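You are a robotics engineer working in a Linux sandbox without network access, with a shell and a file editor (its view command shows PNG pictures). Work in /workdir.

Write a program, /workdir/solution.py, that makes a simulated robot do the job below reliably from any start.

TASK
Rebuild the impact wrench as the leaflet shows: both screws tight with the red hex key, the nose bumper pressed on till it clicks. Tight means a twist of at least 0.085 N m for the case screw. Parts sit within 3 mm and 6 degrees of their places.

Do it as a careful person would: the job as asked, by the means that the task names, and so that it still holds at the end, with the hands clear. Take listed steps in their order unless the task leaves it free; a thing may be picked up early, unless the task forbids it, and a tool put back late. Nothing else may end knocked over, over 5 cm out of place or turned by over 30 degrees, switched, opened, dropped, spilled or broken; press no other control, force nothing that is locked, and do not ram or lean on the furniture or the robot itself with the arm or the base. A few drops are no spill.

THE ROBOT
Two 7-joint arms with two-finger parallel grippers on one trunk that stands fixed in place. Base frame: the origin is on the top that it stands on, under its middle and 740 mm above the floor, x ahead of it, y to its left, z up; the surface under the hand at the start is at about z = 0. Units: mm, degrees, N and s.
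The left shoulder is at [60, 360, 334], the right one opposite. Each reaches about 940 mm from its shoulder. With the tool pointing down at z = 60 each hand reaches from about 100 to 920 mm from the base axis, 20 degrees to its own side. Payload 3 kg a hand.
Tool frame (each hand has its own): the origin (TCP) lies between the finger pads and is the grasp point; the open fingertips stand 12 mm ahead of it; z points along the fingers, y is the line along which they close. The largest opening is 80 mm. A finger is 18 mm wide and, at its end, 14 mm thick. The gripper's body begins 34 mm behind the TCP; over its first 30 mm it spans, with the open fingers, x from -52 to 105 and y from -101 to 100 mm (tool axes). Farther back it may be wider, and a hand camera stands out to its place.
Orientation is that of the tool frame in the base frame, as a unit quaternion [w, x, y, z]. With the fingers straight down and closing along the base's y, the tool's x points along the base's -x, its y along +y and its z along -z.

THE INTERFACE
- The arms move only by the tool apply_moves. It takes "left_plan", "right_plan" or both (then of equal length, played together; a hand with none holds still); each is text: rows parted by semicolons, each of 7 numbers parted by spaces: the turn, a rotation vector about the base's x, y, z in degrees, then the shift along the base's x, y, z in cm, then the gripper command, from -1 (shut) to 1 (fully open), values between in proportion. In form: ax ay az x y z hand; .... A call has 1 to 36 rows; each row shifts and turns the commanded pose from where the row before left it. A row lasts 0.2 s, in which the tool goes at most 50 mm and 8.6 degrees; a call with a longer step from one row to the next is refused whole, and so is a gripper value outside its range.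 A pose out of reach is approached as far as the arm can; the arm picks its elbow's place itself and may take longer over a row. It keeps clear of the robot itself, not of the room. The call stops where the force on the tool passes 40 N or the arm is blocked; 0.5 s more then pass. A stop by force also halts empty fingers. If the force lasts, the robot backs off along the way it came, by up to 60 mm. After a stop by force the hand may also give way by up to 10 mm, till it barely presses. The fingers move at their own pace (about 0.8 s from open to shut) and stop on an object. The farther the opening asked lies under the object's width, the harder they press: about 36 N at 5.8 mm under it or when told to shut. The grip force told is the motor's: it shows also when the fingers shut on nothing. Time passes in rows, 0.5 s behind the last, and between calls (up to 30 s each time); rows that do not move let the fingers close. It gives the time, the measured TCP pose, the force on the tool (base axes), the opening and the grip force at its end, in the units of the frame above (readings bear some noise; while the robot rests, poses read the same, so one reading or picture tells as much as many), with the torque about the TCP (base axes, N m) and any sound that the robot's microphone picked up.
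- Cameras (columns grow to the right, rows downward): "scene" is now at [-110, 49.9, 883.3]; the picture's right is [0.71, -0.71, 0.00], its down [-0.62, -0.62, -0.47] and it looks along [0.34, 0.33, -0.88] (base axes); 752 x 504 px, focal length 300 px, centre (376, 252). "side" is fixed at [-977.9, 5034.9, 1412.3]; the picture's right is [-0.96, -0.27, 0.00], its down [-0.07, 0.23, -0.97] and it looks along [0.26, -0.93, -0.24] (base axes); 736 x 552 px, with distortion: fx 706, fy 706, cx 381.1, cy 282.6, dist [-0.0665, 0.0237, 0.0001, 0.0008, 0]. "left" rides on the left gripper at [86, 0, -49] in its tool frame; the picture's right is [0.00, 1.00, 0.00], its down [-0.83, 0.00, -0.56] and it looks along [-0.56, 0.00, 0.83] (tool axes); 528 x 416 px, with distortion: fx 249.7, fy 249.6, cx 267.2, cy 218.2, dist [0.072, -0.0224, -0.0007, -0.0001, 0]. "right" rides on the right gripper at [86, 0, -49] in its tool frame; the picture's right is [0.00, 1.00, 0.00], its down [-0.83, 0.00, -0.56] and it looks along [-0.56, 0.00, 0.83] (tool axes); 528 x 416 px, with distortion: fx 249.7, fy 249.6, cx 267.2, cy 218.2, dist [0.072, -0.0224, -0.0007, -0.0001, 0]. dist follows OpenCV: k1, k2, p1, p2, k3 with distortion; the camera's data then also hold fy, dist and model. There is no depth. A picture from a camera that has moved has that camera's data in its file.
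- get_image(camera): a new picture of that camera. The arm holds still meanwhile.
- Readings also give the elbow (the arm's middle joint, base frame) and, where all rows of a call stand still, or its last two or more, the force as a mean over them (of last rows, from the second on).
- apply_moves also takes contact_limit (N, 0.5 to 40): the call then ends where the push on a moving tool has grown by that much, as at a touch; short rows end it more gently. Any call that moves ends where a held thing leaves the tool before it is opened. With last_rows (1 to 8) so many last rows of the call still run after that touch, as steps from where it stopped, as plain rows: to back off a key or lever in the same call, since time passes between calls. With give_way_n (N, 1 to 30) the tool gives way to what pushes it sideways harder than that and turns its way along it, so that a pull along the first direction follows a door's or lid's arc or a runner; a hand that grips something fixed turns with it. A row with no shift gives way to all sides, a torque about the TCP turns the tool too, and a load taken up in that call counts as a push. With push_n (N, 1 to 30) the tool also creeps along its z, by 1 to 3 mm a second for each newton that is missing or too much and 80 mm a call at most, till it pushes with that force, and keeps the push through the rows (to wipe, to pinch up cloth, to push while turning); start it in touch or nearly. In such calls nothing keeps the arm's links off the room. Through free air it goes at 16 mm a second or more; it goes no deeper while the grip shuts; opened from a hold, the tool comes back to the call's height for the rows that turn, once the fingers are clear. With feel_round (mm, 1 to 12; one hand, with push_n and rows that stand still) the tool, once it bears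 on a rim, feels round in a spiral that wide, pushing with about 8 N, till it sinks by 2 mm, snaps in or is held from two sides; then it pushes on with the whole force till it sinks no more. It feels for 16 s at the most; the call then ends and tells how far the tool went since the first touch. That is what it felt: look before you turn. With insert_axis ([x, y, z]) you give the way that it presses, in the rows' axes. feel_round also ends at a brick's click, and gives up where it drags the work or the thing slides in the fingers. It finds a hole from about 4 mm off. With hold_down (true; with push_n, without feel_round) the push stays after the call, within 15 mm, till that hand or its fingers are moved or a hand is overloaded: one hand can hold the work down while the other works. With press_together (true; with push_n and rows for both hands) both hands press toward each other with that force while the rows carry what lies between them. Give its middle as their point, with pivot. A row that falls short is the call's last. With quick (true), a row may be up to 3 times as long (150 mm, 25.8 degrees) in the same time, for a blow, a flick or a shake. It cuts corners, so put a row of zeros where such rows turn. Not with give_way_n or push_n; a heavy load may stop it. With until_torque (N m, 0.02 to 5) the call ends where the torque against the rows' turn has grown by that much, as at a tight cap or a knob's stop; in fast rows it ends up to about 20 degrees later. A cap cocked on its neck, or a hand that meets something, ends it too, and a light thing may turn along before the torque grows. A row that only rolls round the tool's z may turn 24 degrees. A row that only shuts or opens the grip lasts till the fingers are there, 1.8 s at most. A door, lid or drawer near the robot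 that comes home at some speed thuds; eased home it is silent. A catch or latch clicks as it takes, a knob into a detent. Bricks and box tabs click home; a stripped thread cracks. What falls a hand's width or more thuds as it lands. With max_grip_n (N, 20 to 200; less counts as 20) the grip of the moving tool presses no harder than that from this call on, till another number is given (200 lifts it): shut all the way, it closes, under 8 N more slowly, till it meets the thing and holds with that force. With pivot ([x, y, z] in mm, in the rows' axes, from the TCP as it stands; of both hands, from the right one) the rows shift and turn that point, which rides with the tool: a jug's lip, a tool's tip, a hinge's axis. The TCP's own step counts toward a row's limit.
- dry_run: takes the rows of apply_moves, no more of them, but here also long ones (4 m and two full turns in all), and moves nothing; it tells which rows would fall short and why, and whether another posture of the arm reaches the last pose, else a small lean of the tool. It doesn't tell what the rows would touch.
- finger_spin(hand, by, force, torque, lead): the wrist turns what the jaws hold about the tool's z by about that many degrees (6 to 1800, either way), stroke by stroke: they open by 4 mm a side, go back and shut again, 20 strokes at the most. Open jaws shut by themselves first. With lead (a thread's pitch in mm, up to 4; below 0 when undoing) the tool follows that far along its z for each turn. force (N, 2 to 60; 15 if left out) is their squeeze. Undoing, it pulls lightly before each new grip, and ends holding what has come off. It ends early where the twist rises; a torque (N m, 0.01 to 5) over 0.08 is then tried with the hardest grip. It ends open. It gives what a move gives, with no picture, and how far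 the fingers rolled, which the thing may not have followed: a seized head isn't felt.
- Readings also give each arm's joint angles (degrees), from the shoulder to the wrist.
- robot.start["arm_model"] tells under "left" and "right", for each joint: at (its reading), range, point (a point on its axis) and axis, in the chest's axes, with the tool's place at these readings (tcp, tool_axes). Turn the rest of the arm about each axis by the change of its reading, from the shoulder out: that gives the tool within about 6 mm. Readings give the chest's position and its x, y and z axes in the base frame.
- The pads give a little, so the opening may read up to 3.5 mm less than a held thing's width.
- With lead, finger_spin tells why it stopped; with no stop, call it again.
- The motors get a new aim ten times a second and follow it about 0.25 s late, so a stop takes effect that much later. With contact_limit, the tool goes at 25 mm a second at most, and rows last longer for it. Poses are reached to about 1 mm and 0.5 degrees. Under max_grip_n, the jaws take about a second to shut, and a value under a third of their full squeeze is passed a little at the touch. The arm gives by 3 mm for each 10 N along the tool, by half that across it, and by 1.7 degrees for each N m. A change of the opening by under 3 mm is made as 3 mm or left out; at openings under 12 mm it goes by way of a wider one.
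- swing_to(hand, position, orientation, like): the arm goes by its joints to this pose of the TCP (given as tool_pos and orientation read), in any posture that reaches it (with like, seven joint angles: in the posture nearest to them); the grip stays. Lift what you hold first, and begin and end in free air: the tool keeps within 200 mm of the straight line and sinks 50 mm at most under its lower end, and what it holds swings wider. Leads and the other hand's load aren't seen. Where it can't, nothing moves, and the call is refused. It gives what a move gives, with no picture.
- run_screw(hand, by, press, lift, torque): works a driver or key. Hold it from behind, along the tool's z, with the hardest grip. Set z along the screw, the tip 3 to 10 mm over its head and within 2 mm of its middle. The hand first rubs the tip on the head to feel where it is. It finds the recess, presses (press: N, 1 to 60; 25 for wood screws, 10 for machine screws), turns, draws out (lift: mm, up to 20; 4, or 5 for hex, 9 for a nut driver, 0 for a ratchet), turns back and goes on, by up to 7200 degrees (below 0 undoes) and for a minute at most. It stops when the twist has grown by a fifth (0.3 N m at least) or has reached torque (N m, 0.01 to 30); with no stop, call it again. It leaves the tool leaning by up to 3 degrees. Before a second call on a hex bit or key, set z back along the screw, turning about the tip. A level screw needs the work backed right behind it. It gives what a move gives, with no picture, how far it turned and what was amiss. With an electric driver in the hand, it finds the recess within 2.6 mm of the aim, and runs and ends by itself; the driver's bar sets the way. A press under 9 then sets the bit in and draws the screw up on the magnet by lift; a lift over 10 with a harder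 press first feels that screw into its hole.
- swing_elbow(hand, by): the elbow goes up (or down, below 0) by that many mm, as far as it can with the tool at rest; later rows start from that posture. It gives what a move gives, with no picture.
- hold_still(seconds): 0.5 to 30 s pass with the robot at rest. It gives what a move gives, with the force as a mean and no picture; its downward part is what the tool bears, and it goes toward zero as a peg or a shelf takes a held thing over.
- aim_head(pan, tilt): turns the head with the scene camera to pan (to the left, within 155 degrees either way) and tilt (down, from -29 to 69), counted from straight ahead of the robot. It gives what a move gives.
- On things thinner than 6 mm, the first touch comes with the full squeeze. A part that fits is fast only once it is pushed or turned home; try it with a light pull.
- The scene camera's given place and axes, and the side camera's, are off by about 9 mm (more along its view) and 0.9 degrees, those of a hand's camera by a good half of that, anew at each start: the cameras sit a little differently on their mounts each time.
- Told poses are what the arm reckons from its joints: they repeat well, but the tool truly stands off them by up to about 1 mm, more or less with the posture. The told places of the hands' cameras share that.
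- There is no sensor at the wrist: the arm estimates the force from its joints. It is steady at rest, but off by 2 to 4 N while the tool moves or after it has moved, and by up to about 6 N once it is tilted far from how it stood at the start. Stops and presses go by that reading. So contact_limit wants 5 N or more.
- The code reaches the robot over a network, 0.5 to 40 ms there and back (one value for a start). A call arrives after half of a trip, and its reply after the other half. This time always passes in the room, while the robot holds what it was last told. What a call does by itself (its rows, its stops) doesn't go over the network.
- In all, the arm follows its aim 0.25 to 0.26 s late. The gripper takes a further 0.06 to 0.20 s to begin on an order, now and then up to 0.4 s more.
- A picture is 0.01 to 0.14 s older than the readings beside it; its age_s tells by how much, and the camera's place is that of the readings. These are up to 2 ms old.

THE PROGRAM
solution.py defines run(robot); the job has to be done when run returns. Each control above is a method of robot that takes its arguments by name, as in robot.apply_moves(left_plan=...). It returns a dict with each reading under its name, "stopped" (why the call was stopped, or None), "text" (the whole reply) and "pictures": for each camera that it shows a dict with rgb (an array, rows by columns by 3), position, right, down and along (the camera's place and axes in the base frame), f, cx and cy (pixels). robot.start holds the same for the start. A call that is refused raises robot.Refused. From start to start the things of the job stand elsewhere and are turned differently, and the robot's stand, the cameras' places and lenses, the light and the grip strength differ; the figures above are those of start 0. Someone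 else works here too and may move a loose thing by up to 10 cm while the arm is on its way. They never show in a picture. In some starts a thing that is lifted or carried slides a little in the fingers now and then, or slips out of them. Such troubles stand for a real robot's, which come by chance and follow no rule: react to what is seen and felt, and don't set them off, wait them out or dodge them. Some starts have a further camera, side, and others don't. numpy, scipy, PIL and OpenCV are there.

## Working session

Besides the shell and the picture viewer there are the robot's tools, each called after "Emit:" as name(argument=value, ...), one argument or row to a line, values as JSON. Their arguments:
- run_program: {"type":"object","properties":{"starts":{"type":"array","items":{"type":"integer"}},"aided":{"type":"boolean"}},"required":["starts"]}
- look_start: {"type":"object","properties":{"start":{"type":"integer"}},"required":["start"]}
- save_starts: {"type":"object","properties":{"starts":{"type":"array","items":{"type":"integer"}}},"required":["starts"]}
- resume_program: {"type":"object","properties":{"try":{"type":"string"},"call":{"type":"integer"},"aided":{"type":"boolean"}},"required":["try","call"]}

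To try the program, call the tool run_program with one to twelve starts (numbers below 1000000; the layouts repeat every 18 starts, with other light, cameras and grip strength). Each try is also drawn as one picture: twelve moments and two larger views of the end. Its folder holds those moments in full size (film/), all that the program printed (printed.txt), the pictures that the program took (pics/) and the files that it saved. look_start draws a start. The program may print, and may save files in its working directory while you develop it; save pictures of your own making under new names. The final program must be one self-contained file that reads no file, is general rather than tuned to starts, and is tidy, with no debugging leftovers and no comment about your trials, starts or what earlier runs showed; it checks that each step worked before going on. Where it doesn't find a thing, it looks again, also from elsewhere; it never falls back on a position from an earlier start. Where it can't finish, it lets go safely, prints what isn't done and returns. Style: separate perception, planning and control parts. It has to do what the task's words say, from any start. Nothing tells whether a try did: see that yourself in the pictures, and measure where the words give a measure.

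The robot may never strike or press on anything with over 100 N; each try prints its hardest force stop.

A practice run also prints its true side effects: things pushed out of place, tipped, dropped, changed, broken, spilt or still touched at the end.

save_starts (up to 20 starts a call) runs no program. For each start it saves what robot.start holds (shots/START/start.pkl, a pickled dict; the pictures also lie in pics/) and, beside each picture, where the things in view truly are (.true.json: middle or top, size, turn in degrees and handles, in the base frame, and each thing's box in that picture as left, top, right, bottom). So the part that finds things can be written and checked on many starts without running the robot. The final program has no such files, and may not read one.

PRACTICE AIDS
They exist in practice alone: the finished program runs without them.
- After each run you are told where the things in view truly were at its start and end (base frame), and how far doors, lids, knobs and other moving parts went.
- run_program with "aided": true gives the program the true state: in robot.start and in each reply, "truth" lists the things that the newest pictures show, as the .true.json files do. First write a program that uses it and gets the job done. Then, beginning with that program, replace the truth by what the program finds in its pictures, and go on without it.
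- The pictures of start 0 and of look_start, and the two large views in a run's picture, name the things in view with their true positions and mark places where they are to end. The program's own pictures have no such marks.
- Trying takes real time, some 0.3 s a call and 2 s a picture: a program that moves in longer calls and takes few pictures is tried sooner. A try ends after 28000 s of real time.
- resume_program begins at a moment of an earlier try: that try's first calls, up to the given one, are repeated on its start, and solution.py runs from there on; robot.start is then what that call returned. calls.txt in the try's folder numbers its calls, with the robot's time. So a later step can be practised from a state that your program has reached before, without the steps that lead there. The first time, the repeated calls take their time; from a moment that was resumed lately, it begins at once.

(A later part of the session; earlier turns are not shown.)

```bash
cd /workdir && cat src/d_plan.py
```

```text
# =============================================================================
# Planning
# =============================================================================

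def joint_turns(axis, angles):
    """Rotation matrices about y or z, one for each angle."""
    c, s = np.cos(np.radians(angles)), np.sin(np.radians(angles))
    o, i = np.zeros_like(c), np.ones_like(c)
    rows = [c, o, s, o, i, o, -s, o, c] if axis == "y" else [c, -s, o, s, c, o, o, o, i]
    return np.stack(rows, -1).reshape(np.shape(angles) + (3, 3))


class Kinematics:
    """One arm. With all joints at zero it points straight up, its axes along z and y in turn."""

    AXES = "zyzyzyz"

    def __init__(self, model, chest):
        frame, points, signs = np.eye(4), [], []
        for point, axis, reading, name in zip(model["point"], model["axis"], model["at"], self.AXES):
            points.append(moved(frame, point))
            signs.append(np.sign((frame[:3, :3] @ axis)["xyz".index(name)]))
            undo = pose(point, -reading * np.array(axis) / length(axis)) @ pose(-np.array(point))
            frame = frame @ undo
        self.signs = np.array(signs)
        self.range = np.array(model["range"], float)
        self.shoulder = points[0] + chest
        flat = np.array([1, 0, 1])
        self.upper = (points[3] - points[0]) * flat
        self.fore = (points[5] - points[3]) * flat
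        self.wrist = (moved(frame, model["tcp"]) - points[5]) * flat

    def links(self, joints):
        """Orientations and origins of the seven links, for many postures. The last is the tool."""
        angles = np.atleast_2d(joints) * self.signs
        turn, place, links = np.eye(3), np.tile(self.shoulder, (len(angles), 1)), []
        for index, axis in enumerate(self.AXES):
            offset = {3: self.upper, 4: self.fore, 6: self.wrist}.get(index)
            if offset is not None:
                place = place + turn @ offset
            turn = turn @ joint_turns(axis, angles[:, index])
            links.append((turn, place))
        return links

    def tool(self, joints):
        turn, place = self.links(joints)[6]
        matrix = pose(place[0])
        matrix[:3, :3] = turn[0]
        return matrix

    def margin(self, joints):
        """How far the nearest joint is from its end."""
        return np.minimum(joints - self.range[:, 0], self.range[:, 1] - joints).min(-1)

    def postures(self, tool, step=3.0):
        """The postures that reach a pose, sampled along the range of the last joint."""
        q7 = np.arange(self.range[6, 0] + 1, self.range[6, 1], step) * self.signs[6]
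        hand = tool[:3, :3] @ joint_turns("z", -q7)
        back = np.einsum("nji,nj->ni", hand, self.shoulder - (tool[:3, 3] - hand @ self.wrist))
        upper, fore = length(self.upper), length(self.fore)
        straight = np.arctan2(self.upper[0], self.upper[2]) - np.arctan2(self.fore[0], self.fore[2])
        found = []
        with np.errstate(invalid="ignore", divide="ignore"):
            bend = np.arccos((length(back) ** 2 - upper ** 2 - fore ** 2) / (2 * upper * fore))
            q4 = np.degrees(straight + bend)
            seen = -joint_turns("y", -q4) @ self.upper - self.fore
            spread = np.arccos(seen[:, 2] / np.hypot(back[:, 0], back[:, 2]))
            for side in (1, -1):
                q6 = np.degrees(side * spread - np.arctan2(back[:, 0], back[:, 2]))
                level = np.einsum("nij,nj->ni", joint_turns("y", q6), back)
                q5 = np.degrees(np.arctan2(0, seen[:, 0]) - np.arctan2(level[:, 1], level[:, 0]))
                lower = joint_turns("y", q4) @ joint_turns("z", q5) @ joint_turns("y", q6)
                arm = hand @ lower.transpose(0, 2, 1)
                for lean in (1, -1):
                    q1 = np.degrees(np.arctan2(lean * arm[:, 1, 2], lean * arm[:, 0, 2]))
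                    q2 = lean * np.degrees(np.arccos(arm[:, 2, 2]))
                    q3 = np.degrees(np.arctan2(lean * arm[:, 2, 1], -lean * arm[:, 2, 0]))
                    found.append(np.stack([q1, q2, q3, q4, wrapped(q5), wrapped(q6), q7], -1) * self.signs)
            found = np.concatenate(found)
            return found[self.margin(found) > 1]

    def follow(self, joints, tool):
        """The posture that the arm slides into on a straight way to a pose, or None."""
        joints = np.array(joints, float)
        for _ in range(150):
            links = self.links(joints)
            now = self.tool(joints)
            error = np.r_[tool[:3, 3] - now[:3, 3], 200 * np.radians(turn_between(now, tool))]
            if length(error) < 0.3:
                return joints
            axes = np.array([turn[0][:, "xyz".index(name)] for (turn, _), name in zip(links, self.AXES)])
            axes *= self.signs[:, None]
            arms = now[:3, 3] - np.array([place[0] for _, place in links])
            jacobian = np.r_[np.cross(axes, arms).T, 200 * axes.T]
            error *= min(1, 20 / length(error))
            joints += np.degrees(jacobian.T @ np.linalg.solve(jacobian @ jacobian.T + 25 * np.eye(6), error))
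            if self.margin(joints) < 0.5:
                return None
        return None


def along(start, end, radius, count):
    return [(*point, radius) for point in np.linspace(start, end, count)]


# Spheres (x, y, z, radius) that cover the links, in the links' own frames.
LINK_SPHERES = {
    0: along((0, 0, -270), (0, 0, -60), 65, 5) + along((0, -70, 0), (0, 70, 0), 62, 3),
    2: along((0, 0, 110), (0, 0, 240), 62, 3) + along((82, -55, 316), (82, 55, 316), 58, 3),
    4: along((0, 0, -290), (0, 0, -190), 58, 3) + along((0, -5, 0), (0, 80, 0), 50, 3)
       + along((0, 70, -140), (0, 85, -70), 35, 2),
    5: along((-88, 0, -35), (-88, 0, 60), 48, 3),
    6: along((0, -80, -85), (0, 80, -85), 27, 7) + along((0, -82, -55), (0, 82, -55), 25, 7)
       + along((-33, 0, -62), (88, 0, -55), 22, 5) + along((0, -65, -120), (0, 65, -120), 26, 2)
       + along((0, -40, -12), (0, 40, -12), 24, 3),
}
FINGERTIP = 12.0
PALM = 34.0


def box_points(low, high, step=7.0):
    """Points on the faces of a box."""
    ticks = [np.linspace(a, b, int(np.ceil((b - a) / step)) + 1) for a, b in zip(low, high)]
    grid = np.stack(np.meshgrid(*ticks), -1).reshape(-1, 3)
    return grid[(np.isclose(grid, low) | np.isclose(grid, high)).any(1)]


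def finger_boxes(gap):
    """Boxes (low corner, high corner) round the fingers, in the tool frame."""
    half = gap / 2
    one = [((-9, half, -8), (9, half + 14, FINGERTIP)), ((-10.5, half, -PALM), (10.5, half + 26, -8))]
    return one + [((a[0], -b[1], a[2]), (b[0], -a[1], b[2])) for a, b in one]


HAND_BODY = np.concatenate([box_points((-24, -102, -62), (24, 102, -PALM), 10),
                            box_points((-53, -20, -62), (-24, 20, -42), 10),
                            box_points((64, -18, -62), (94, 18, -PALM), 10),
                            box_points((94, -18, -70), (108, 18, -50), 10)])


def hand_points(gap):
    return np.concatenate([HAND_BODY] + [box_points(*box) for box in finger_boxes(gap)])


class Room:
    """What stands on the bench, as upright columns with rounded corners."""

    def __init__(self, columns):
        self.columns = np.array(columns, float).reshape(-1, 7)

    def distance(self, points):
        """From each point to the nearest column."""
        flat = points.reshape(-1, 3)
        nearest = np.full(len(flat), 200.0)
        low, high = flat.min(0), flat.max(0)
        for x, y, yaw, half_x, half_y, radius, top in self.columns:
            reach = np.hypot(half_x, half_y) + radius + 100
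            if top + 100 < low[2] or np.any(low[:2] > (x + reach, y + reach)) or np.any(high[:2] < (x - reach, y - reach)):
                continue
            c, s, _ = heading(yaw)
            dx, dy, over = flat[:, 0] - x, flat[:, 1] - y, flat[:, 2] - top
            u, v = np.abs(c * dx + s * dy) - half_x, np.abs(c * dy - s * dx) - half_y
            aside = np.hypot(np.maximum(u, 0), np.maximum(v, 0)) + np.minimum(np.maximum(u, v), 0) - radius
            gap = np.hypot(np.maximum(aside, 0), np.maximum(over, 0)) + np.minimum(np.maximum(aside, over), 0)
            nearest = np.minimum(nearest, gap)
        return nearest.reshape(points.shape[:-1])


@dataclass(eq=False)
class Thing:
    kind: Kind
    pose: np.ndarray
    fitted: bool = False


class Bench:
    """What is known of the places of things. Till they are known, the whole bench counts as taken."""

    def __init__(self):
        self.plate = self.rack = self.leaflet = None
        self.things = []

    def loose(self, kind=None):
        return [thing for thing in self.things if not thing.fitted and kind in (None, thing.kind)]

    def room(self, without=None, cover=0.0):
        """The obstacles. Loose things may get moved, so a way through the air passes over a cover of that height."""
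        columns = [(350, 50, 0, 300, 600, 0, cover)] if cover else []
        if self.leaflet is None:
            columns += [(720 + 8.5 * step, 50, 0, 220 - 8.5 * step, 650, 0, 33 * (step + 1)) for step in range(8)]
        else:
            for step in range(8):
                x, y, _ = moved(self.leaflet, (96.5 + 8.5 * step, 0, 0))
                columns.append((x, y, yaw_of(self.leaflet), 96.5 - 8.5 * step, 210, 0, 33.2 * (step + 1)))
        if self.plate is not None:
            columns += PLATE.columns(self.plate) + JIG.columns(self.plate)
        if self.rack is not None:
            columns += RACK.columns(self.rack)
        for thing in self.things:
            if thing is not without:
                columns += thing.kind.shape.columns(thing.pose)
        return Room(columns)


@dataclass
class Seat:
    """Where a thing belongs. It meets the work when its foot is entry above there, and clears all at top."""
    pose: np.ndarray
    entry: float
    top: float
    least_gap: float = 0.5

    @property
    def hovers(self):
        return self.top + 22, self.top + 10

    def view_cost(self, tool):
        return 0.0


class ArmPlanner:
    """Chooses postures and ways for one arm that keep clear of the room and of the robot."""

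    MAST = np.array(along((3, 0, 105), (-135, 0, 830), 26, 28) + along((-60, 0, 100), (60, 0, 100), 26, 5)
                    + [(0, 0, 35, 50)])
    PEDESTALS = Room([(60, y, 0, 0, 0, 91, 141) for y in (360, -360)])
    PARKS = [np.array([turn, -20, -80 - turn, 105, 0, 80, -60.0]) for turn in (40, 10, 70)]

    def __init__(self, kinematics):
        self.kinematics = kinematics
        self.random = np.random.default_rng(0)

    def spheres(self, joints, load=()):
        """Centres, radii and links of the spheres that cover the arm and its load."""
        links = self.kinematics.links(joints)
        centres, radii, owners = [], [], []
        for index, spheres in LINK_SPHERES.items():
            spheres = np.array(spheres + (list(load) if index == 6 else []), float)
            if index < 6:
                spheres[:, 1] *= self.kinematics.signs[0]
            turn, place = links[index]
            centres.append(np.einsum("nij,kj->nki", turn, spheres[:, :3]) + place[:, None])
            radii.append(spheres[:, 3])
            owners.append(np.full(len(spheres), index))
        return np.concatenate(centres, 1), np.concatenate(radii), np.concatenate(owners)

    def body(self, joints):
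        """The whole arm as spheres, for the other arm to avoid."""
        centres, radii, _ = self.spheres(joints)
        return np.c_[centres[0], radii]

    def clearance(self, joints, room, other, load=(), with_hand=True):
        """The smallest gap round the arm in each posture. The robot guards itself, so its gaps count for more."""
        centres, radii, owners = self.spheres(joints, load)
        moving = (owners > 0) & (with_hand | (owners < 6))
        to_room = np.minimum(room.distance(centres[:, moving]), centres[:, moving, 2]) - radii[moving]
        outer, inner = owners >= 5, owners == 0
        own = length(centres[:, outer, None] - centres[:, None, inner]) - radii[outer, None] - radii[inner]
        fixed = np.r_[self.MAST, other]
        others = length(centres[:, owners > 0, None] - fixed[:, :3]) - radii[owners > 0, None] - fixed[:, 3]
        pedestals = self.PEDESTALS.distance(centres[:, moving]) - radii[moving]
        to_robot = np.minimum.reduce([own.min((1, 2)), others.min((1, 2)), pedestals.min(1)])
        return np.minimum(to_room.min(1), to_robot + 12)

    def awkwardness(self, joints):
        """Zero for an arm that lies in one upright plane with its joints far from their ends."""
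        joints = np.atleast_2d(joints)
        swivel = np.abs(joints[:, 2]) + np.abs(joints[:, 4])
        stretched = np.maximum(0, 60 - joints[:, 3])
        return 0.15 * swivel + 1.5 * np.maximum(0, 12 - self.kinematics.margin(joints)) + 0.6 * stretched

    def posture_for(self, tools, room, other, now):
        """The cost and the posture from which the arm best slides through these poses in turn, or None."""
        options = self.kinematics.postures(tools[0])
        if not len(options):
            return None
        costs = self.awkwardness(options) + 0.05 * np.abs(options - now).max(1)
        order = np.argsort(costs)[:70]
        gaps = self.clearance(options[order], room, other, with_hand=False)
        order = order[np.argsort(costs[order] + np.maximum(0, 40 - gaps))][:np.count_nonzero(gaps > 12)]
        best = None
        for index in order[np.unique(np.geomspace(1, len(order), 5).astype(int)) - 1] if len(order) else []:
            if best and costs[index] > best[0] - 3:
                break
            way = [options[index]]
            for tool in tools[1:]:
                way.append(self.kinematics.follow(way[-1], tool))
                if way[-1] is None:
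                    break
            else:
                gap = self.clearance(np.array(way), room, other, with_hand=False).min()
                strain = self.awkwardness(np.array(way))
                cost = costs[index] + strain.max() - strain[0] + max(0, 40 - gap)
                if gap > 12 and (best is None or cost < best[0]):
                    best = (cost, way[0])
        return best

    def way(self, start, end, room, other, load=()):
        """Postures to go through, joint by joint in straight lines, from one posture to another."""
        ends = self.clearance(np.array([start, end]), room, other, load)

        def free(*stops):
            steps = np.concatenate([np.linspace(a, b, int(np.abs(b - a).max() / 2.5) + 2)
                                    for a, b in zip(stops, stops[1:])])
            needed = np.full(len(steps), 25.0)
            for posture, gap in zip((start, end), ends):
                needed = np.minimum(needed, gap - 3 + 0.4 * np.abs(steps - posture).max(1))
            return np.all(self.clearance(steps, room, other, load) > needed)

        if free(start, end):
            return [end]
        lifted = [[self.kinematics.follow(posture, raised(self.kinematics.tool(posture), by)) for by in (50, 110, 180)]
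                  for posture in (start, end)]
        for first, second in zip(*lifted):
            for stops in ([first], [second], [first, second]):
                if all(stop is not None for stop in stops) and free(start, *stops, end):
                    return stops + [end]
        low, high = self.kinematics.range.T + np.array([[8], [-8]])
        for attempt in range(400):
            shares = (0.5,) if attempt % 2 else (0.25, 0.75)
            stops = [np.clip(start + share * (end - start) + self.random.normal(0, 8 + attempt / 8, 7), low, high)
                     for share in shares]
            if self.clearance(np.array(stops), room, other, load).min() > 25 and free(start, *stops, end):
                return stops + [end]
        return None


OTHER = {"left": "right", "right": "left"}


def grip_pose(kind, turn, lean=0.0, slide=0.0):
    """The tool's pose in the frame of a thing that it holds.

    The fingers lean away from the camera by lean, and the thing lies slide off their middle, away from the camera.
    """
    cos, sin, _ = heading(lean)
    rise = kind.floor + FINGERTIP * cos + 9 * abs(sin)
    touch = (kind.floor + min(kind.height, kind.floor + 18)) / 2
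    back = (rise - touch) * sin / cos + slide
    return pointing_down((0, 0, rise) - back * heading(turn), turn) @ pose(turn=(0, -lean, 0))


def backed_off(tool, by):
    return tool @ pose((0, 0, -by))


def load_of(kind, grip):
    """Spheres in the tool frame that cover a held thing."""
    radius = min(kind.reach, 32) + 4
    heights = np.linspace(min(radius - 4, kind.height / 2), max(kind.height - radius, kind.height / 2), 4)
    centres = [(x, 0, z) for z in heights for x in {0, kind.reach + 4 - radius, radius - 4 - kind.reach}]
    return [(*centre, radius) for centre in moved(inverse(grip), centres)]


@dataclass
class Reach:
    """How an arm gets to a pose: it swings to joints, where the tool is at hover, while the other arm is parked."""
    side: str
    tool: np.ndarray
    hover: np.ndarray
    joints: np.ndarray
    park: np.ndarray
    cost: float


class Planner:
    """Chooses the hand, the grip and the posture for taking and for placing things."""

    def __init__(self, hands, bench):
        self.hands, self.bench = hands, bench

    def hand_cost(self, tools, gap, room, least):
        """A cost for how near the hand comes to anything, or None if it comes nearer than least."""
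        points = np.array([moved(tool, hand_points(gap)) for tool in tools])
        near = room.distance(points).min()
        if near < least or points[..., 2].min() < 0.5 or ArmPlanner.PEDESTALS.distance(points).min() < 11:
            return None
        return 2.5 * max(0, 20 - near)

    def reach(self, side, tool, hovers, room):
        """The best way for one arm to a pose, from the first of the hovering poses that serves, or None."""
        hand, idle = self.hands[side], self.hands[OTHER[side]]
        parks = sorted(ArmPlanner.PARKS, key=lambda park: np.abs(park - idle.joints).max())
        near_idle = length(tool[:2, 3] - idle.kinematics.shoulder[:2]) < 300
        best = None
        for lower, hover in enumerate(hovers):
            for other, park in enumerate(parks if near_idle else parks[:1]):
                extra = 8 * lower + 4 * bool(other) + 10 * (np.abs(park - idle.joints).max() > 40)
                if best and best.cost < extra + 5:
                    continue
                found = hand.planner.posture_for([hover, tool], room, idle.planner.body(park), hand.joints)
                if found and (best is None or found[0] + extra < best.cost):
                    best = Reach(side, tool, hover, found[1], park, found[0] + extra)
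            if best:
                break
        return best

    @staticmethod
    def cheapest(options, solve, failed):
        """Solve (cost, side, tool) options, cheap ones first, passing over those like the ones that failed."""
        best = None
        for cost, side, tool in sorted(options, key=lambda option: option[0]):
            if best and best.cost < cost + 8:
                break
            if any(side == bad.side and apart(tool, bad.tool) < 8 and length(turn_between(tool, bad.tool)) < 9
                   for bad in failed):
                continue
            found = solve(side, tool)
            if found:
                found.cost += cost
                best = found if best is None or found.cost < best.cost else best
        return best

    def taking(self, thing, seat, failed=(), lean=False):
        """How to take a thing so that it can be put at its seat, or None."""
        kind, room = thing.kind, self.bench.room(without=thing)
        styles = [(12, 2), (20, 3), (27, 4), (35, 4), (-15, 0), (-30, 0)] if lean else [(0, kind.slide), (0, 4)]
        options = []
        for rank, (tilt, slide) in enumerate(dict.fromkeys(styles)):
            for turn in kind.turns:
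                tool = thing.pose @ grip_pose(kind, turn, tilt, slide)
                cost = self.hand_cost([tool, backed_off(tool, 35)], kind.opening, room, 3)
                if cost is not None:
                    options += [(cost + (6 if lean else 25) * rank + self.bias(side, tool), side, tool)
                                for side in self.hands]

        def solve(side, tool):
            found = self.reach(side, tool, [backed_off(tool, by) for by in kind.hovers], room)
            if found and seat:
                then = self.placing(side, thing, inverse(thing.pose) @ tool, seat, first=True)
                if then is None:
                    return None
                found.cost += then.cost / 2
            return found

        return self.cheapest(options, solve, failed)

    def bias(self, side, tool):
        """A small cost for poses that are not at a handy distance from the shoulder."""
        distance = length(tool[:2, 3] - self.hands[side].kinematics.shoulder[:2])
        return 0.1 * max(0, 330 - distance, distance - 650)

    def placing(self, side, thing, grip, seat, failed=(), first=False):
        """How to bring a held thing to its seat, or None."""
        room = self.bench.room(without=thing)
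        if thing.kind.period:
            yaws = np.arange(0, 360, thing.kind.period)
        else:
            yaws = np.arange(0, 360, 30) - yaw_of(grip)
        options = []
        for yaw in yaws:
            tool = seat.pose @ standing((0, 0, 0), yaw) @ grip
            cost = self.hand_cost([tool], thing.kind.release, room, seat.least_gap)
            if cost is not None:
                options.append((cost + seat.view_cost(tool), side, tool))

        def solve(_, tool):
            return self.reach(side, tool, [raised(tool, by) for by in seat.hovers], room)

        if first:
            for cost, _, tool in sorted(options, key=lambda option: option[0]):
                found = solve(side, tool)
                if found:
                    found.cost += cost
                    return found
            return None
        return self.cheapest(options, solve, failed)
```

```bash
cd /workdir && for f in dev/pre.py dev/bundle.py dev/vis.py dev/t6.py dev/t10.py dev/t11.py dev/x_aided.py dev/mont.py dev/crop.py; do echo "#### $f"; cat $f; done; ls runs/009_start2 runs/009_start2/pics runs/004_start2; cat shots/2/pics/*scene.true.json | head -c 3000
```

```text
#### dev/pre.py
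for f in ('src/a_head.py','src/b_shapes.py','src/c_vision.py','dev/vis.py','dev/bundle.py'): exec(open('/workdir/'+f).read())
#### dev/bundle.py
# general fit: named parameters, parametric shapes
class P(dict):
    __getattr__=dict.__getitem__
def all_edges(shape,eye):
    curves=list(shape.curves)
    for tube in shape.flanks:
        toward=eye[:2]-tube.at
        spread=np.degrees(np.arccos(min(1.0,tube.radius/max(length(toward),1e-6))))
        for side in (spread,-spread):
            foot=tube.at+tube.radius*heading(np.degrees(np.arctan2(toward[1],toward[0]))+side)[:2]
            curves.append(line((*foot,tube.low),(*foot,tube.high)))
    return [np.concatenate(c) for c in zip(*curves)]+[np.repeat(np.arange(len(curves)),[len(c[0]) for c in curves])]
def bundle(obs,par,reaches=(4,3,2,2,1.5,1.5,1.2),show=True,prior=None):
    """obs: (view, fn(p)->(shape, pose in camera), screens fn(p)->[(shape,pose in camera)]); par: name->(value,sigma)"""
    names=list(par); x=np.array([par[n][0] for n in names],float)+1e-4*np.arange(len(names))/len(names); x0=x.copy() if prior is None else np.array([prior.get(n,par[n][0]) for n in names]); K=np.diag([1/par[n][1]**2 for n in names])
    class Spy(dict):
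        def __getitem__(s,k): s.used.add(k); return dict.__getitem__(s,k)
        def __getattr__(s,k):
            if k=='used': raise AttributeError
            return s[k]
    for reach in reaches:
        J=[];O=[];W=[];PX=[]
        for v,fn,scr in obs:
            p=Spy(zip(names,x)); p.used=set(); S,T=fn(p); used=set(p.used); eye=inverse(T)[:3,3]
            pts,tan,own=all_edges(S,eye); ahead=moved(T,pts); px=v.pixels(ahead); run=v.pixels(moved(T,pts+.1*tan))-px
            keep=v.inside(px)&~S.hides(pts,eye)&(ahead[:,2]>20)&(length(run)>0.03*v.focal[0]/np.maximum(ahead[:,2],20))
            for S2,T2 in (scr(p) if scr else []):
                I=inverse(T2); keep&=~S2.hides(moved(I,ahead),I[:3,3])
            n=run[keep,::-1]*(1,-1)/length(run[keep])[:,None]; px=px[keep]; j=np.zeros((len(px),len(x)))
            for i,nm in enumerate(names):
                if nm not in used: continue
                for e in (0.01,-0.01):
                    q=P(zip(names,x)); q[nm]+=e; S1,T1=fn(q); p1=all_edges(S1,inverse(T1)[:3,3])[0]
                    if len(p1)==len(pts): j[:,i]=((v.pixels(moved(T1,p1[keep]))-px)*n).sum(1)/e; break
            o,w=nearest_edges(v,px,n,reach); J.append(j);O.append(o);W.append(w);PX.append((px,n,o,w,own[keep]))
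        J,O,W=map(np.concatenate,(J,O,W)); step=np.zeros(len(x))
        for _ in range(4):
            t=W/(1+((O-J@step)/(0.35*reach))**2)/2; N=J.T@(J*t[:,None])+K; step=np.linalg.solve(N,J.T@(t*O)+K@(x0-x))
        x=x+step
    sd=np.sqrt(np.diag(np.linalg.inv(N)))
    if show:
        print('  '.join('%s=%.2f(%.2f)'%(n,a,b) for n,a,b in zip(names,x,sd)))
        print('match',[round(float((w*np.exp(-o**2)).mean()),2) for _,_,o,w,_ in PX],'rms',np.sqrt((t*(O-J@step)**2).sum()/t.sum()).round(2))
    return P(zip(names,x)),PX
def mountpar(k='c',s=(3,.6)): return {k+a:(0,s[i//3]) for i,a in enumerate(('x','y','z','a','b','c'))}
def cam(v,p,k='c'): return v.told@pose([p[k+a] for a in 'xyz'],[p[k+a] for a in 'abc'])
def items(obs,PX): return [(o[0],[px[(w>.4)&(abs(f)<.8)],px[~((w>.4)&(abs(f)<.8))]][::-1],o[0].name) for o,(px,n,f,w,_) in zip(obs,PX)]
def fingers_shape(gap,grow=1.5):
    h=gap/2; S=[]
    for s in (1,-1):
        S+=[Prism(rectangle(9+grow,8+grow,(0,s*(h+7))),-12,12+grow),Prism(rectangle(11+grow,14+grow,(0,s*(h+14))),-40,-5)]
    return Shape(S,[])
#### dev/vis.py
NOMINAL=np.array([[0,-.8268,-.5625,86],[1,0,0,0],[0,-.5625,.8268,-49.5],[0,0,0,1.]])
import pickle,glob,json,time,os,sys
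def load(f):
    f=sorted(glob.glob(f))[0]; d=pickle.load(open(f,'rb')); h=d['cam']
    if h+'_orientation' in d:
        w,x,y,z=d[h+'_orientation']; T=pose(d[h+'_tool_pos'],Rotation.from_quat([x,y,z,w]).as_rotvec(degrees=True)); g=d[h+'_finger_gap']
    else: T=None; g=79.9
    v=View(d['pic'],T,g)
    if T is None and h in('left','right'): v.tool=v.told@inverse(NOMINAL)
    pass; v.name=os.path.basename(f); v.d=d; return v
def overlay(items,out='/workdir/m.png',sc=4,cols=3,pad=12,cell=None):
    """items: (view, [pixel arrays], label)"""
    ims=[]
    for v,pxs,label in items:
        P=np.concatenate(pxs) if len(pxs) and sum(map(len,pxs)) else np.array([[0,0],v.size-1.])
        lo=np.maximum(P.min(0)-pad,0).astype(int); hi=np.minimum(P.max(0)+pad,v.size).astype(int)
        k=sc if cell is None else cell/max(hi-lo)
        im=v.rgb[lo[1]:hi[1],lo[0]:hi[0],::-1]; im=(255*(im/255)**0.75).astype(np.uint8)
        im=cv2.resize(im,None,fx=k,fy=k,interpolation=cv2.INTER_CUBIC)
        for j,px in enumerate(pxs):
            for p in (px-lo+0.5)*k-0.5: cv2.circle(im,tuple(int(c) for c in np.round(p*8)),8,[(0,0,255),(0,255,0),(255,255,0),(255,0,255)][j%4],-1,cv2.LINE_AA,3)
        if v.size[0]==528: im=np.ascontiguousarray(im[::-1,::-1])
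        cv2.putText(im,label,(3,14),0,.45,(0,255,255)); ims.append(im)
    H=max(i.shape[0] for i in ims);W=max(i.shape[1] for i in ims); cols=min(cols,len(ims))
    M=np.zeros((H*((len(ims)+cols-1)//cols),W*cols,3),np.uint8)
    for k,i in enumerate(ims): M[(k//cols)*H:(k//cols)*H+i.shape[0],(k%cols)*W:(k%cols)*W+i.shape[1]]=i
    cv2.imwrite(out,M)
np.set_printoptions(precision=2,suppress=True,linewidth=170)
#### dev/t6.py
exec(open('/workdir/dev/pre.py').read())
def plate(p):
    R,r,d,hole=p.R,p.r,p.d,p.h
    a=np.degrees(np.arccos((R-r)/d)); e=[circle(R,-.5,arc=(-90+a,90-a),count=40),circle(R,-.5,arc=(90+a,270-a),count=40)]
    for s in (90,270):
        at=d*heading(s)[:2]; e+=[circle(r,-.5,at,arc=(s-a,s+a),count=14),circle(hole,-1,at,count=20),circle(p.h2,0,at,count=20)]
        for k in (a,-a): e.append(line(R*heading(s+k)-(0,0,.5),d*heading(s)+r*heading(s+k)-(0,0,.5),count=20))
    pins=[Tube(p.pr,0,p.ph-1,at=p.pc*heading(k)[:2]) for k in (0,120,240)]
    e+=[circle(p.pt,p.ph,t.at,count=10) for t in pins]
    return Shape([Tube(5.2,0,10)]+pins,e,pins)
V=[load('runs/007_start2/%03d*'%i) for i in (4,5,7,10,11,13,16)]+[load('runs/004_start2/%03d*'%i) for i in (11,12)]
def scr(v): return lambda p:[(fingers_shape(v.gap),inverse(cam(v,p))@v.tool),(Shape([Tube(10,3,15)],[]) if v.gap<30 else fingers_shape(v.gap),inverse(cam(v,p))@v.tool)]
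obs=[(v,lambda p,v=v:(plate(p),inverse(cam(v,p))@standing((p.x,p.y,p.z),0)),scr(v)) for v in V]
par=dict(x=(285,5),y=(0,5),z=(70,5),R=(34,.5),r=(9,.5),d=(41,.5),h=(2.9,.5),h2=(4,.5),pr=(2.4,.5),ph=(12,1),pt=(1.6,.3),pc=(13.5,1),**mountpar())
par.update(cx=(1.5,3),cy=(3.1,3),cz=(4.2,3),ca=(.46,.6),cc=(.5,.6))
obs=obs
p,PX=bundle(obs,par,reaches=(3,3,2,2,1.5,1.5))
# parts from run 004
st=json.load(open('shots/2/pics/000_scene.true.json'))['things']
def T0(n,i=0): t=[t for t in st if t['name']==n][i]; return t['centre'][0],t['centre'][1],t['yaw']
def gear(p):
    e=[circle(p.gb,10,count=16)]
    return Shape([Tube(8,0,10)],e+[circle(p.gr,10,count=40)])
def spindle(p):
    d=Tube(p.sR,0,p.sH); s=Tube(p.sr,p.sH,p.sh); t=Tube(p.tr,p.sh,67)
    return Shape([d,s,t],[circle(p.sR,p.sH,count=70),circle(p.sR,0,count=70),circle(p.sr,p.sh,count=24),circle(p.sr,p.sH,count=24),circle(p.tt,68,count=14)],[d,s,t])
def sector(r0,r1,a,c): return np.array([r0*heading(c-a)[:2]]+[r1*heading(c+k)[:2] for k in np.linspace(-a,a,5)]+[r0*heading(c+a)[:2]])
def hammer(p):
    d=Tube(p.hR,0,p.hH,p.hb); e=[circle(p.hR,p.hH-.4,count=70),circle(p.hb,p.hH-.5,count=24),circle(p.hR,0,count=70)]; S=[d]
    for c in (0,180):
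        o=sector(p.l0,p.l1,p.la,c); S.append(Prism(o,p.hH,p.lH)); e+=[line((*a,p.lH),(*b,p.lH),count=6) for a,b in zip(o,np.roll(o,-1,0))]
    return Shape(S,e,[d])
def seat(p):
    f=Tube(p.fR,0,p.fH); h=Tube(p.ur,p.fH,12,p.ub)
    return Shape([f,h],[circle(p.fR,p.fH,count=60),circle(p.fR,0,count=60),circle(p.ur,p.uH,count=40),circle(p.ub,p.uH-.5,count=30)],[h])
def anvil(p):
    w=rectangle(p.wx,p.wy); q=rectangle(p.q,p.q); c=Tube(p.cr,0,p.cH); s=Tube(p.ar,p.cH,p.aH)
    L=lambda o,z,n:[line((*a,z),(*b,z),count=n) for a,b in zip(o,np.roll(o,-1,0))]
    return Shape([Prism(w,0,p.wH),Prism(q,p.aH,48.5),c,s],L(w,p.wH,16)+L(w,0,16)+L(q,48,8)+[line((*k,p.aH),(*k,48),count=8) for k in q]+[circle(p.cr,p.cH,count=30),circle(p.ar,p.aH,count=30)],[s])
for nm,fn,ids,pp in (('planet gear',gear,(1,2),dict(gb=(3,.5),gr=(7.5,.5))),
  ('square drive anvil',anvil,(3,4),dict(wx=(5.5,1),wy=(23.5,1),wH=(6,1),q=(6.4,.5),cr=(11,.5),cH=(7,1),ar=(9,1),aH=(35,2))),
  ('ring gear spindle',spindle,(5,6),dict(sR=(27,1),sH=(15,2),sr=(7,.5),sh=(60,2),tr=(4,.5),tt=(3,.5))),
  ('striking hammer',hammer,(7,8),dict(hR=(26,1),hH=(20,1),hb=(7.5,1),l0=(14,1),l1=(26,1),la=(23,3),lH=(26.5,1))),
  ('spring seat',seat,(9,10),dict(fR=(18,1),fH=(3,1),ur=(10.7,1),ub=(7.5,1),uH=(12,.3)))):
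    x,y,a=T0(nm); k=nm.split()[-1]
    par.update({k+'x':(x,.5),k+'y':(y,.5),k+'a':(a,.5)},**pp)
    for i in ids:
        v=load('runs/004_start2/%03d*'%i)
        obs.append((v,lambda p,v=v,fn=fn,k=k:(fn(p),inverse(cam(v,p))@standing((p[k+'x'],p[k+'y'],0),p[k+'a'])),scr(v)))
par.update({k:(p[k],par[k][1]) for k in p})
p,PX=bundle(obs,par,reaches=(3,3,3,2,2,1.5,1.5))
it=items(obs,PX); overlay(it[4:5]+it[8:],cell=440,cols=4)
#### dev/t10.py
import pickle,time,json,glob,sys
for f in ('a_head','b_shapes','b_parts','d_plan'): exec(open('/workdir/src/%s.py'%f).read())
np.set_printoptions(precision=0,suppress=True,linewidth=150)
KINDS={k.name:k for k in (GEAR,SPINDLE,SEAT,SPRING,HAMMER,ANVIL,WASHER,CASE,SCREW,KEY,BUMPER)}
def truth(s):
    al={}
    for f in glob.glob(f'/workdir/shots/{s}/pics/*.true.json'):
        for t in json.load(open(f))['things']: al[(t['name'],tuple(t['centre']))]=t
    return list(al.values())
class H:
    def __init__(s,d,h): s.kinematics=Kinematics(d['arm_model'][h],d['chest position']); s.planner=ArmPlanner(s.kinematics); s.joints=ArmPlanner.PARKS[0]
def bench_of(T):
    b=Bench()
    for t in T:
        if t['name']=='leaflet': b.leaflet=standing((*t['centre'][:2],0),t['yaw']+90)@pose((-96.5,0,0))
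        elif t['name'] in KINDS: b.things.append(Thing(KINDS[t['name']],standing((*t['centre'][:2],t['foot_top_z'][0]),t['yaw'])))
    f=[(t.pose[1,3]+{WASHER:125,KEY:310}[t.kind]) for t in b.things if t.kind in (WASHER,KEY)][0]
    b.plate=pose((285,f,70)); b.rack=pose((225,f-310,0)); return b
if __name__=='__main__':
  for s in map(int,sys.argv[1:]):
    d=pickle.load(open('/workdir/shots/%d/start.pkl'%s,'rb')); b=bench_of(truth(s)); P=Planner({h:H(d,h) for h in OTHER},b); C=b.plate
    seats=[(GEAR,Seat(C@standing(13.5*heading(a),a),12,12)) for a in (0,120,240)]+[(SPINDLE,Seat(C,12,12)),(SEAT,Seat(raised(C,16.7),51,51)),(SPRING,Seat(raised(C,20),48,48)),(HAMMER,Seat(C@standing((0,0,41),90),27,27)),(ANVIL,Seat(C@standing((0,0,61),90),8,8)),(WASHER,Seat(raised(C,70.5),40,40)),(CASE,Seat(C@standing((0,0,0),90),110,110)),(SCREW,Seat(C@pose((0,41,0)),57,110)),(SCREW,Seat(C@pose((0,-41,0)),57,110)),(KEY,None),(BUMPER,Seat(raised(C,79),12,31))]
    o=[];t0=time.time()
    for k,seat in seats:
        if not b.loose(k): continue
        th=b.loose(k)[0]; r=P.taking(th,seat); lean=''
        if r is None: r=P.taking(th,None,lean=True); lean=' LEAN %.0f'%(180-tilt_of(r.tool)) if r else ''
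        o.append('%s %s'%(k.name.split()[-1],'%s%.0f%s'%(r.side[0],r.cost,lean) if r else 'NONE %s'%th.pose[:2,3]))
        if seat: th.pose=seat.pose; th.fitted=True
    print(s,round(time.time()-t0),' | '.join(o),flush=True)
#### dev/t11.py
__name__='x'; exec(open('/workdir/dev/t10.py').read())
ims=[]
for s in (8,9,12,15,2,5):
    b=bench_of(truth(s)); R=b.room(); X,Y=np.meshgrid(np.arange(700,0,-2.),np.arange(600,-480,-2.),indexing='ij'); im=np.zeros(X.shape)
    for z in (1,15,30,46,60,80,100,130): im+=(R.distance(np.stack([X,Y,X*0+z],-1))<0)|(ArmPlanner.PEDESTALS.distance(np.stack([X,Y,X*0+z],-1))<0)
    im=cv2.applyColorMap((im*30).astype(np.uint8),cv2.COLORMAP_JET); cv2.putText(im,str(s),(5,20),0,.7,(255,255,255)); ims.append(im)
    print(s,[(t.kind.name.split()[-1],t.pose[:2,3]) for t in b.things if t.kind in (GEAR,CASE,SPINDLE,ANVIL)],b.leaflet[:2,3],yaw_of(b.leaflet))
cv2.imwrite('m.png',np.vstack([np.hstack(ims[:3]),np.hstack(ims[3:])]))
#### dev/x_aided.py
import pickle,time
np.set_printoptions(precision=1,suppress=True,linewidth=150)
def short(r,h):
    keep=[l for l in r['text'].split('\n') if not l.startswith(('chest','head','right' if h=='left' else 'left')) and 'elbow' not in l and 'joints allow' not in l]
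    return ' | '.join(keep).replace(h+'_','')
class X:
    def __init__(s,robot):
        s.link=Link(robot); s.H={h:Hand(s.link,h) for h in ('left','right')}; s.n=0
        s.T=robot.start['truth']; s.stack=70
        w=s.find('thrust washer')[0]['centre']; s.y0=round((w[1]+125)/50)*50 if w[2]<20 else None
    def things(s):
        new=s.link.readings['truth']; names={t['name'] for t in new}; out=[]
        for n in names|{t['name'] for t in s.T}:
            a=[t for t in new if t['name']==n]; b=[t for t in s.T if t['name']==n]
            while a and b and len(b)>0 and len(a)<len([t for t in s.T if t['name']==n]):
                far=max(b,key=lambda t:min(length(np.array(t['centre'])-u['centre']) for u in a)); a.append(far); b.remove(far)
            out+=a or b
        s.T=out; return out
    def find(s,n): return [t for t in s.things() if t['name']==n]
    def other(s,h): o=s.H['left' if h.side=='right' else 'right']; return o.planner.body(o.joints)
    def room(s,skip=None):
        y=s.y0; c=[(370,y,0,125,60,0,14),(285,y,0,0,15,35,s.stack),(390,y,0,80,25,0,60),(465,y,0,15,35,0,70),(225,y-247,0,18,90,0,46)]
        for t in s.things():
            if t['name']=='leaflet':
                for k in range(8):
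                    p=np.array(t['centre'])+heading(t['yaw']+90)*(k*17/2)
                    c.append((p[0],p[1],t['yaw'],210,96.5-k*17/2,0,33.2*(k+1)))
            elif skip is None or length(np.array(t['centre'][:2])-skip[:2])>3:
                a,b=t['size'][:2]; r=min(a,b)/2
                c.append((*t['centre'][:2],t['yaw'],a/2-r,b/2-r,r,t['foot_top_z'][1]))
        return Room(c)
    def travel(s,h,q,tool=None,load=()):
        way=h.planner.way(h.joints,q,s.room(),s.other(h),load)
        assert way is not None
        for i,w in enumerate(way):
            t=s.link.readings['time']; q0=h.joints
            try: r=h.swing(w,tool if i==len(way)-1 else None)
            except s.link.robot.Refused as e:
                print('  REFUSED',e,q0,w)
                for k in (1,2,3,4): r=h.swing(q0+(w-q0)*k/4)
            assert not r['stopped'], r['stopped']
            if 0: print('  swing',np.abs(w-q0).max().round(),'t',round(r['time']-t,1),'dq',h.joints-w,'dp',h.pose[:3,3]-h.kinematics.tool(w)[:3,3],r['stopped'] or '', short(r,h.side) if s.n==0 else '')
    def park(s,h): s.travel(h,np.array([40,-20,-120,115,0,55,-60.]))
    def pic(s,h,name):
        side=h if isinstance(h,str) else h.side
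        r=s.link.call('get_image',camera=side); s.n+=1
        d={k:v for k,v in s.link.readings.items() if k!='pictures'}; d['pic']=r['pictures'][side]; d['cam']=side
        pickle.dump(d,open('%03d_%s.pkl'%(s.n,name),'wb'))
    def best(s,sides,xyz,yaws,ups,gap,skip):
        res=[]; room=s.room(skip)
        for side in sides:
            h=s.H[side]
            for yaw in yaws:
                T=pointing_down(xyz,yaw)
                c=room.distance(moved(T,hand_points(gap))).min()
                if c<2: continue
                r=h.planner.posture_for([raised(T,u) for u in ups]+[T],room,s.other(h))
                if r: res.append((r[0]+0.05*np.abs(r[1]-h.joints).max()+2*max(0,20-c),side,yaw,r[1],c))
        res.sort(key=lambda r:r[0]); print('  best',res[0]); return res[0]
    def pick(s,t,gz,width,yaws=range(0,360,30),sides=('left','right'),up=70,grip=None,pre=14):
        p=np.array([*t['centre'][:2],gz]); print('PICK',t['name'],p)
        _,side,yaw,q,_=s.best(sides,p,yaws,[up],width+pre,p); h=s.H[side]
        o=s.H['left' if side=='right' else 'right']
        if abs(o.pose[1,3])<700: s.park(o)
        T=pointing_down(p,yaw); s.travel(h,q,raised(T,up)); h.opening=80; h.glide(raised(T,up)); s.pic(h,t['name'].split()[-1]+'_hover')
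        t2=s.near(t['name'],p)
        if length(np.array(t2['centre'][:2])-p[:2])>2: print('MOVED',t2); return s.pick(t2,gz,width,[y+t2['yaw']-t['yaw'] for y in yaws],sides,up,grip,pre)
        h.opening=min(80,width+pre); h.set_fingers(h.opening)
        r=h.glide(raised(T,8),T); print('  down',h.pose[:3,3]-p,turn_between(T,h.pose),h.joints); t2=s.near(t['name'],p)
        if length(np.array(t2['centre'][:2])-p[:2])>2: print('MOVED LATE',t2); h.glide(raised(T,up)); return s.pick(t2,gz,width,[y+t2['yaw']-t['yaw'] for y in yaws],sides,up,grip,pre)
        h.settle(T); print('  settled',h.pose[:3,3]-p,turn_between(T,h.pose))
        r=h.set_fingers(0,**({'max_grip_n':grip} if grip else {})); print('  shut',short(r,side)); s.pic(h,t['name'].split()[-1]+'_grasp')
        r=h.glide(raised(T,up)); print('  up',short(r,side))
        s.d=yaw_of(T)-t['yaw']; return h,T
    def near(s,name,p): return min(s.find(name),key=lambda t:length(np.array(t['centre'])-p))
    def put(s,h,name,xy,gz,entry,seat,yaws,width,load=(),pre=8,hook=None):
        p=np.array([*xy,70+seat+gz]); up=max(entry-seat+25,s.stack-70-seat+25); print('PUT',name,p)
        _,side,yaw,q,_=s.best([h.side],p+[0,0,up],yaws,[1],width+pre,p)
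        T=pointing_down(p,yaw); s.travel(h,q,raised(T,up),load); h.settle(raised(T,up)); s.pic(h,name.split()[-1]+'_held')
        print('  truth',s.near(name,p),h.pose[:3,3])
        h.glide(raised(T,entry-seat+3)); h.settle(raised(T,entry-seat+3)); s.pic(h,name.split()[-1]+'_entry')
        r=h.glide(raised(T,-4),step=1.5,contact_limit=6); print('  in',h.pose[:3,3]-p,short(r,side)); s.pic(h,name.split()[-1]+'_in')
        print('  truth',s.near(name,p))
        if h.pose[2,3]-p[2]>4:
            r=h.play(np.zeros((3,6)),push_n=10,feel_round=3); print('  feel',h.pose[:3,3]-p,short(r,side)); s.pic(h,name.split()[-1]+'_felt'); print('  truth',s.near(name,p))
        if hook: hook(h)
        h.set_fingers(width+pre); h.glide(raised(T,up+15)); h.set_fingers(80); s.pic(h,name.split()[-1]+'_done')
        print('  truth',s.near(name,p))
#### dev/mont.py
import sys,pickle,numpy as np,cv2
# mont.py out scale cols files...
out,sc,cols=sys.argv[1],float(sys.argv[2]),int(sys.argv[3])
ims=[]
for f in sys.argv[4:]:
    if f.endswith('pkl'): im=pickle.load(open(f,'rb'))['pic']['rgb'][...,::-1]
    else: im=cv2.imread(f)
    if im.shape[1]==528: im=im[::-1,::-1]
    im=cv2.resize(np.ascontiguousarray(im),None,fx=sc,fy=sc,interpolation=cv2.INTER_CUBIC)
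    cv2.putText(im,f.split('/')[-1],(4,16),0,0.5,(0,255,255),1)
    ims.append(im)
H=max(i.shape[0] for i in ims);W=max(i.shape[1] for i in ims)
M=np.zeros((H*((len(ims)+cols-1)//cols),W*cols,3),np.uint8)
for k,i in enumerate(ims): M[(k//cols)*H:(k//cols)*H+i.shape[0],(k%cols)*W:(k%cols)*W+i.shape[1]]=i
cv2.imwrite(out,M)
#### dev/crop.py
import sys,pickle,numpy as np,cv2
# crop.py out scale cols file:x0,y0,x1,y1 ...   (raw picture coordinates, with ticks)
out,sc,cols=sys.argv[1],int(sys.argv[2]),int(sys.argv[3])
ims=[]
for a in sys.argv[4:]:
    f,b=a.split(':'); import glob; f=glob.glob(f)[0]; x0,y0,x1,y1=map(int,b.split(','))
    im=pickle.load(open(f,'rb'))['pic']['rgb'][...,::-1] if f.endswith('pkl') else cv2.imread(f)
    im=im[y0:y1,x0:x1].astype(np.float32); im=(255*(im/255)**0.75).astype(np.uint8)
    im=cv2.resize(im,None,fx=sc,fy=sc,interpolation=cv2.INTER_CUBIC)
    for x in range((x0+19)//20*20,x1,20): X=int((x-x0+.5)*sc); cv2.line(im,(X,0),(X,8),(0,255,255)); cv2.putText(im,str(x),(X-12,20),0,.4,(0,255,255))
    for y in range((y0+19)//20*20,y1,20): Y=int((y-y0+.5)*sc); cv2.line(im,(0,Y),(8,Y),(0,255,255)); cv2.putText(im,str(y),(10,Y+4),0,.4,(0,255,255))
    ims.append(im)
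H=max(i.shape[0] for i in ims);W=max(i.shape[1] for i in ims)
M=np.zeros((H*((len(ims)+cols-1)//cols),W*cols,3),np.uint8)
for k,i in enumerate(ims): M[(k//cols)*H:(k//cols)*H+i.shape[0],(k%cols)*W:(k%cols)*W+i.shape[1]]=i
cv2.imwrite(out,M)
runs/004_start2:
001_gear_top.pkl
002_gear_obl.pkl
003_anvil_top.pkl
004_anvil_obl.pkl
005_spindle_top.pkl
006_spindle_obl.pkl
007_hammer_top.pkl
008_hammer_obl.pkl
009_seat_top.pkl
010_seat_obl.pkl
011_plate_top.pkl
012_plate_obl.pkl
013_plate_top.pkl
014_plate_obl.pkl
015_case_top.pkl
016_case_obl.pkl
017_bumper_top.pkl
018_bumper_obl.pkl
calls.txt
film
film.png
pics
printed.txt
solution.py

runs/009_start2:
001_scene.pkl
002_scene.pkl
003_scene.pkl
004_base.pkl
005_base.pkl
006_base.pkl
007_base.pkl
008_base.pkl
009_base.pkl
calls.txt
film
film.png
pics
printed.txt
solution.py

runs/009_start2/pics:
000_left.json
000_left.png
000_right.json
000_right.png
000_scene.json
000_scene.png
000_side.json
000_side.png
005_scene.json
005_scene.png
007_scene.json
007_scene.png
009_scene.json
009_scene.png
011_left.json
011_left.png
013_left.json
013_left.png
016_left.json
016_left.png
020_right.json
020_right.png
022_right.json
022_right.png
024_right.json
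024_right.png
{"time_s": 0.0, "things": [{"name": "planet gear", "centre": [488.0, 207.0, 5.0], "size": [17.0, 17.0, 10.0], "yaw": 170.0, "tilt": 0, "foot_top_z": [0.0, 10.0], "box": [336, 181, 343, 188]}, {"name": "planet gear", "centre": [204.0, -68.0, 5.0], "size": [17.0, 17.0, 10.0], "yaw": -76.0, "tilt": 0, "foot_top_z": [0.0, 10.0], "box": [426, 294, 434, 303]}, {"name": "planet gear", "centre": [524.0, 251.0, 5.0], "size": [17.0, 17.0, 10.0], "yaw": -5.0, "tilt": 0, "foot_top_z": [0.0, 10.0], "box": [322, 168, 329, 175]}, {"name": "ring gear spindle", "centre": [336.0, 144.0, 34.0], "size": [54.0, 54.0, 68.0], "yaw": -145.0, "tilt": 0, "foot_top_z": [0.0, 68.0], "box": [341, 224, 362, 248]}, {"name": "spring seat", "centre": [157.0, 127.0, 6.0], "size": [36.0, 36.0, 12.0], "yaw": 157.0, "tilt": 0, "foot_top_z": [0.0, 12.0], "box": [338, 298, 353, 313]}, {"name": "hammer spring", "centre": [102.0, 217.0, 11.0], "size": [33.0, 33.0, 22.0], "yaw": -16.0, "tilt": 0, "foot_top_z": [0.0, 22.0], "box": [294, 314, 310, 329]}, {"name": "striking hammer", "centre": [296.0, 279.0, 13.0], "size": [52.0, 52.0, 26.0], "yaw": 177.0, "tilt": 0, "foot_top_z": [0.0, 27.0], "box": [285, 231, 307, 254]}, {"name": "square drive anvil", "centre": [506.0, 84.0, 25.0], "size": [22.0, 47.0, 49.0], "yaw": 147.0, "tilt": 0, "foot_top_z": [0.0, 49.0], "box": [377, 173, 393, 192]}, {"name": "thrust washer", "centre": [290.0, -125.0, 14.0], "size": [36.0, 36.0, 3.0], "yaw": -90.0, "tilt": 0, "foot_top_z": [12.0, 15.0], "box": [449, 261, 464, 275]}, {"name": "hammer case", "centre": [379.0, -139.0, 46.0], "size": [97.0, 62.0, 91.0], "yaw": -172.0, "tilt": 0, "foot_top_z": [0.0, 91.0], "box": [452, 210, 483, 256]}, {"name": "case screw", "centre": [225.0, -185.0, 40.0], "size": [10.0, 10.0, 72.0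], "yaw": -90.0, "tilt": 0, "foot_top_z": [4.0, 76.0], "box": [482, 286, 489, 294]}, {"name": "case screw", "centre": [225.0, -235.0, 40.0], "size": [10.0, 10.0, 72.0], "yaw": -90.0, "tilt": 0, "foot_top_z": [4.0, 76.0], "box": [504, 289, 512, 297]}, {"name": "nose bumper", "centre": [349.0, -284.0, 6.0], "size": [43.0, 43.0, 12.0], "yaw": -13.0, "tilt": 0, "foot_top_z": [0.0, 13.0], "box": [512, 247, 531, 265]}, {"name": "leaflet", "centre": [648.0, -86.0, 133.0], "size": [420.0, 193.0, 265.0], "yaw": -91.0, "tilt": 0, "foot_top_z": [0.0, 265.0], "box": [373, 48, 566, 190]}, {"name": "red hex key", "centre": [225.0, -310.0, 62.0], "size": [78.0, 15.0, 116.0], "yaw": 0.0, "tilt": 0, "foot_top_z": [4.0, 120.0], "box": [538, 273, 557, 310]}]}
```

View /workdir/start0/pics/000_scene.png

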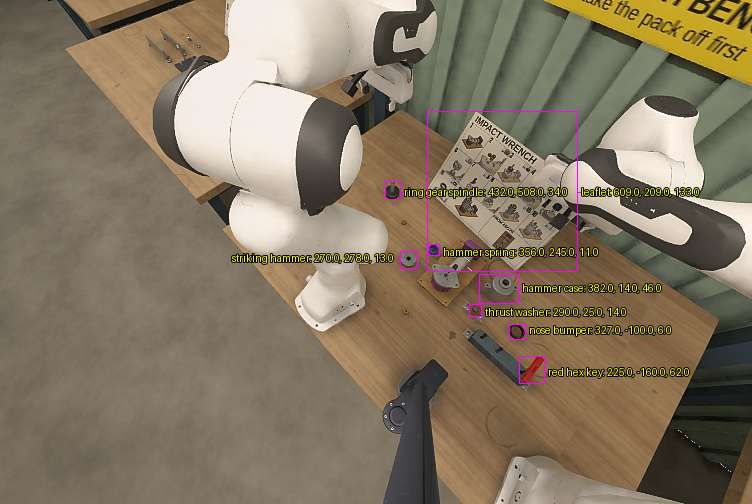

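```bash
cd /workdir && python3 dev/mont.py m.png 1.2 3 runs/009_start2/00[4-9]_base.pkl && python3 dev/mont.py m1.png 1.2 3 runs/004_start2/01[1-6]*.pkl
```

```text
(no output)
```

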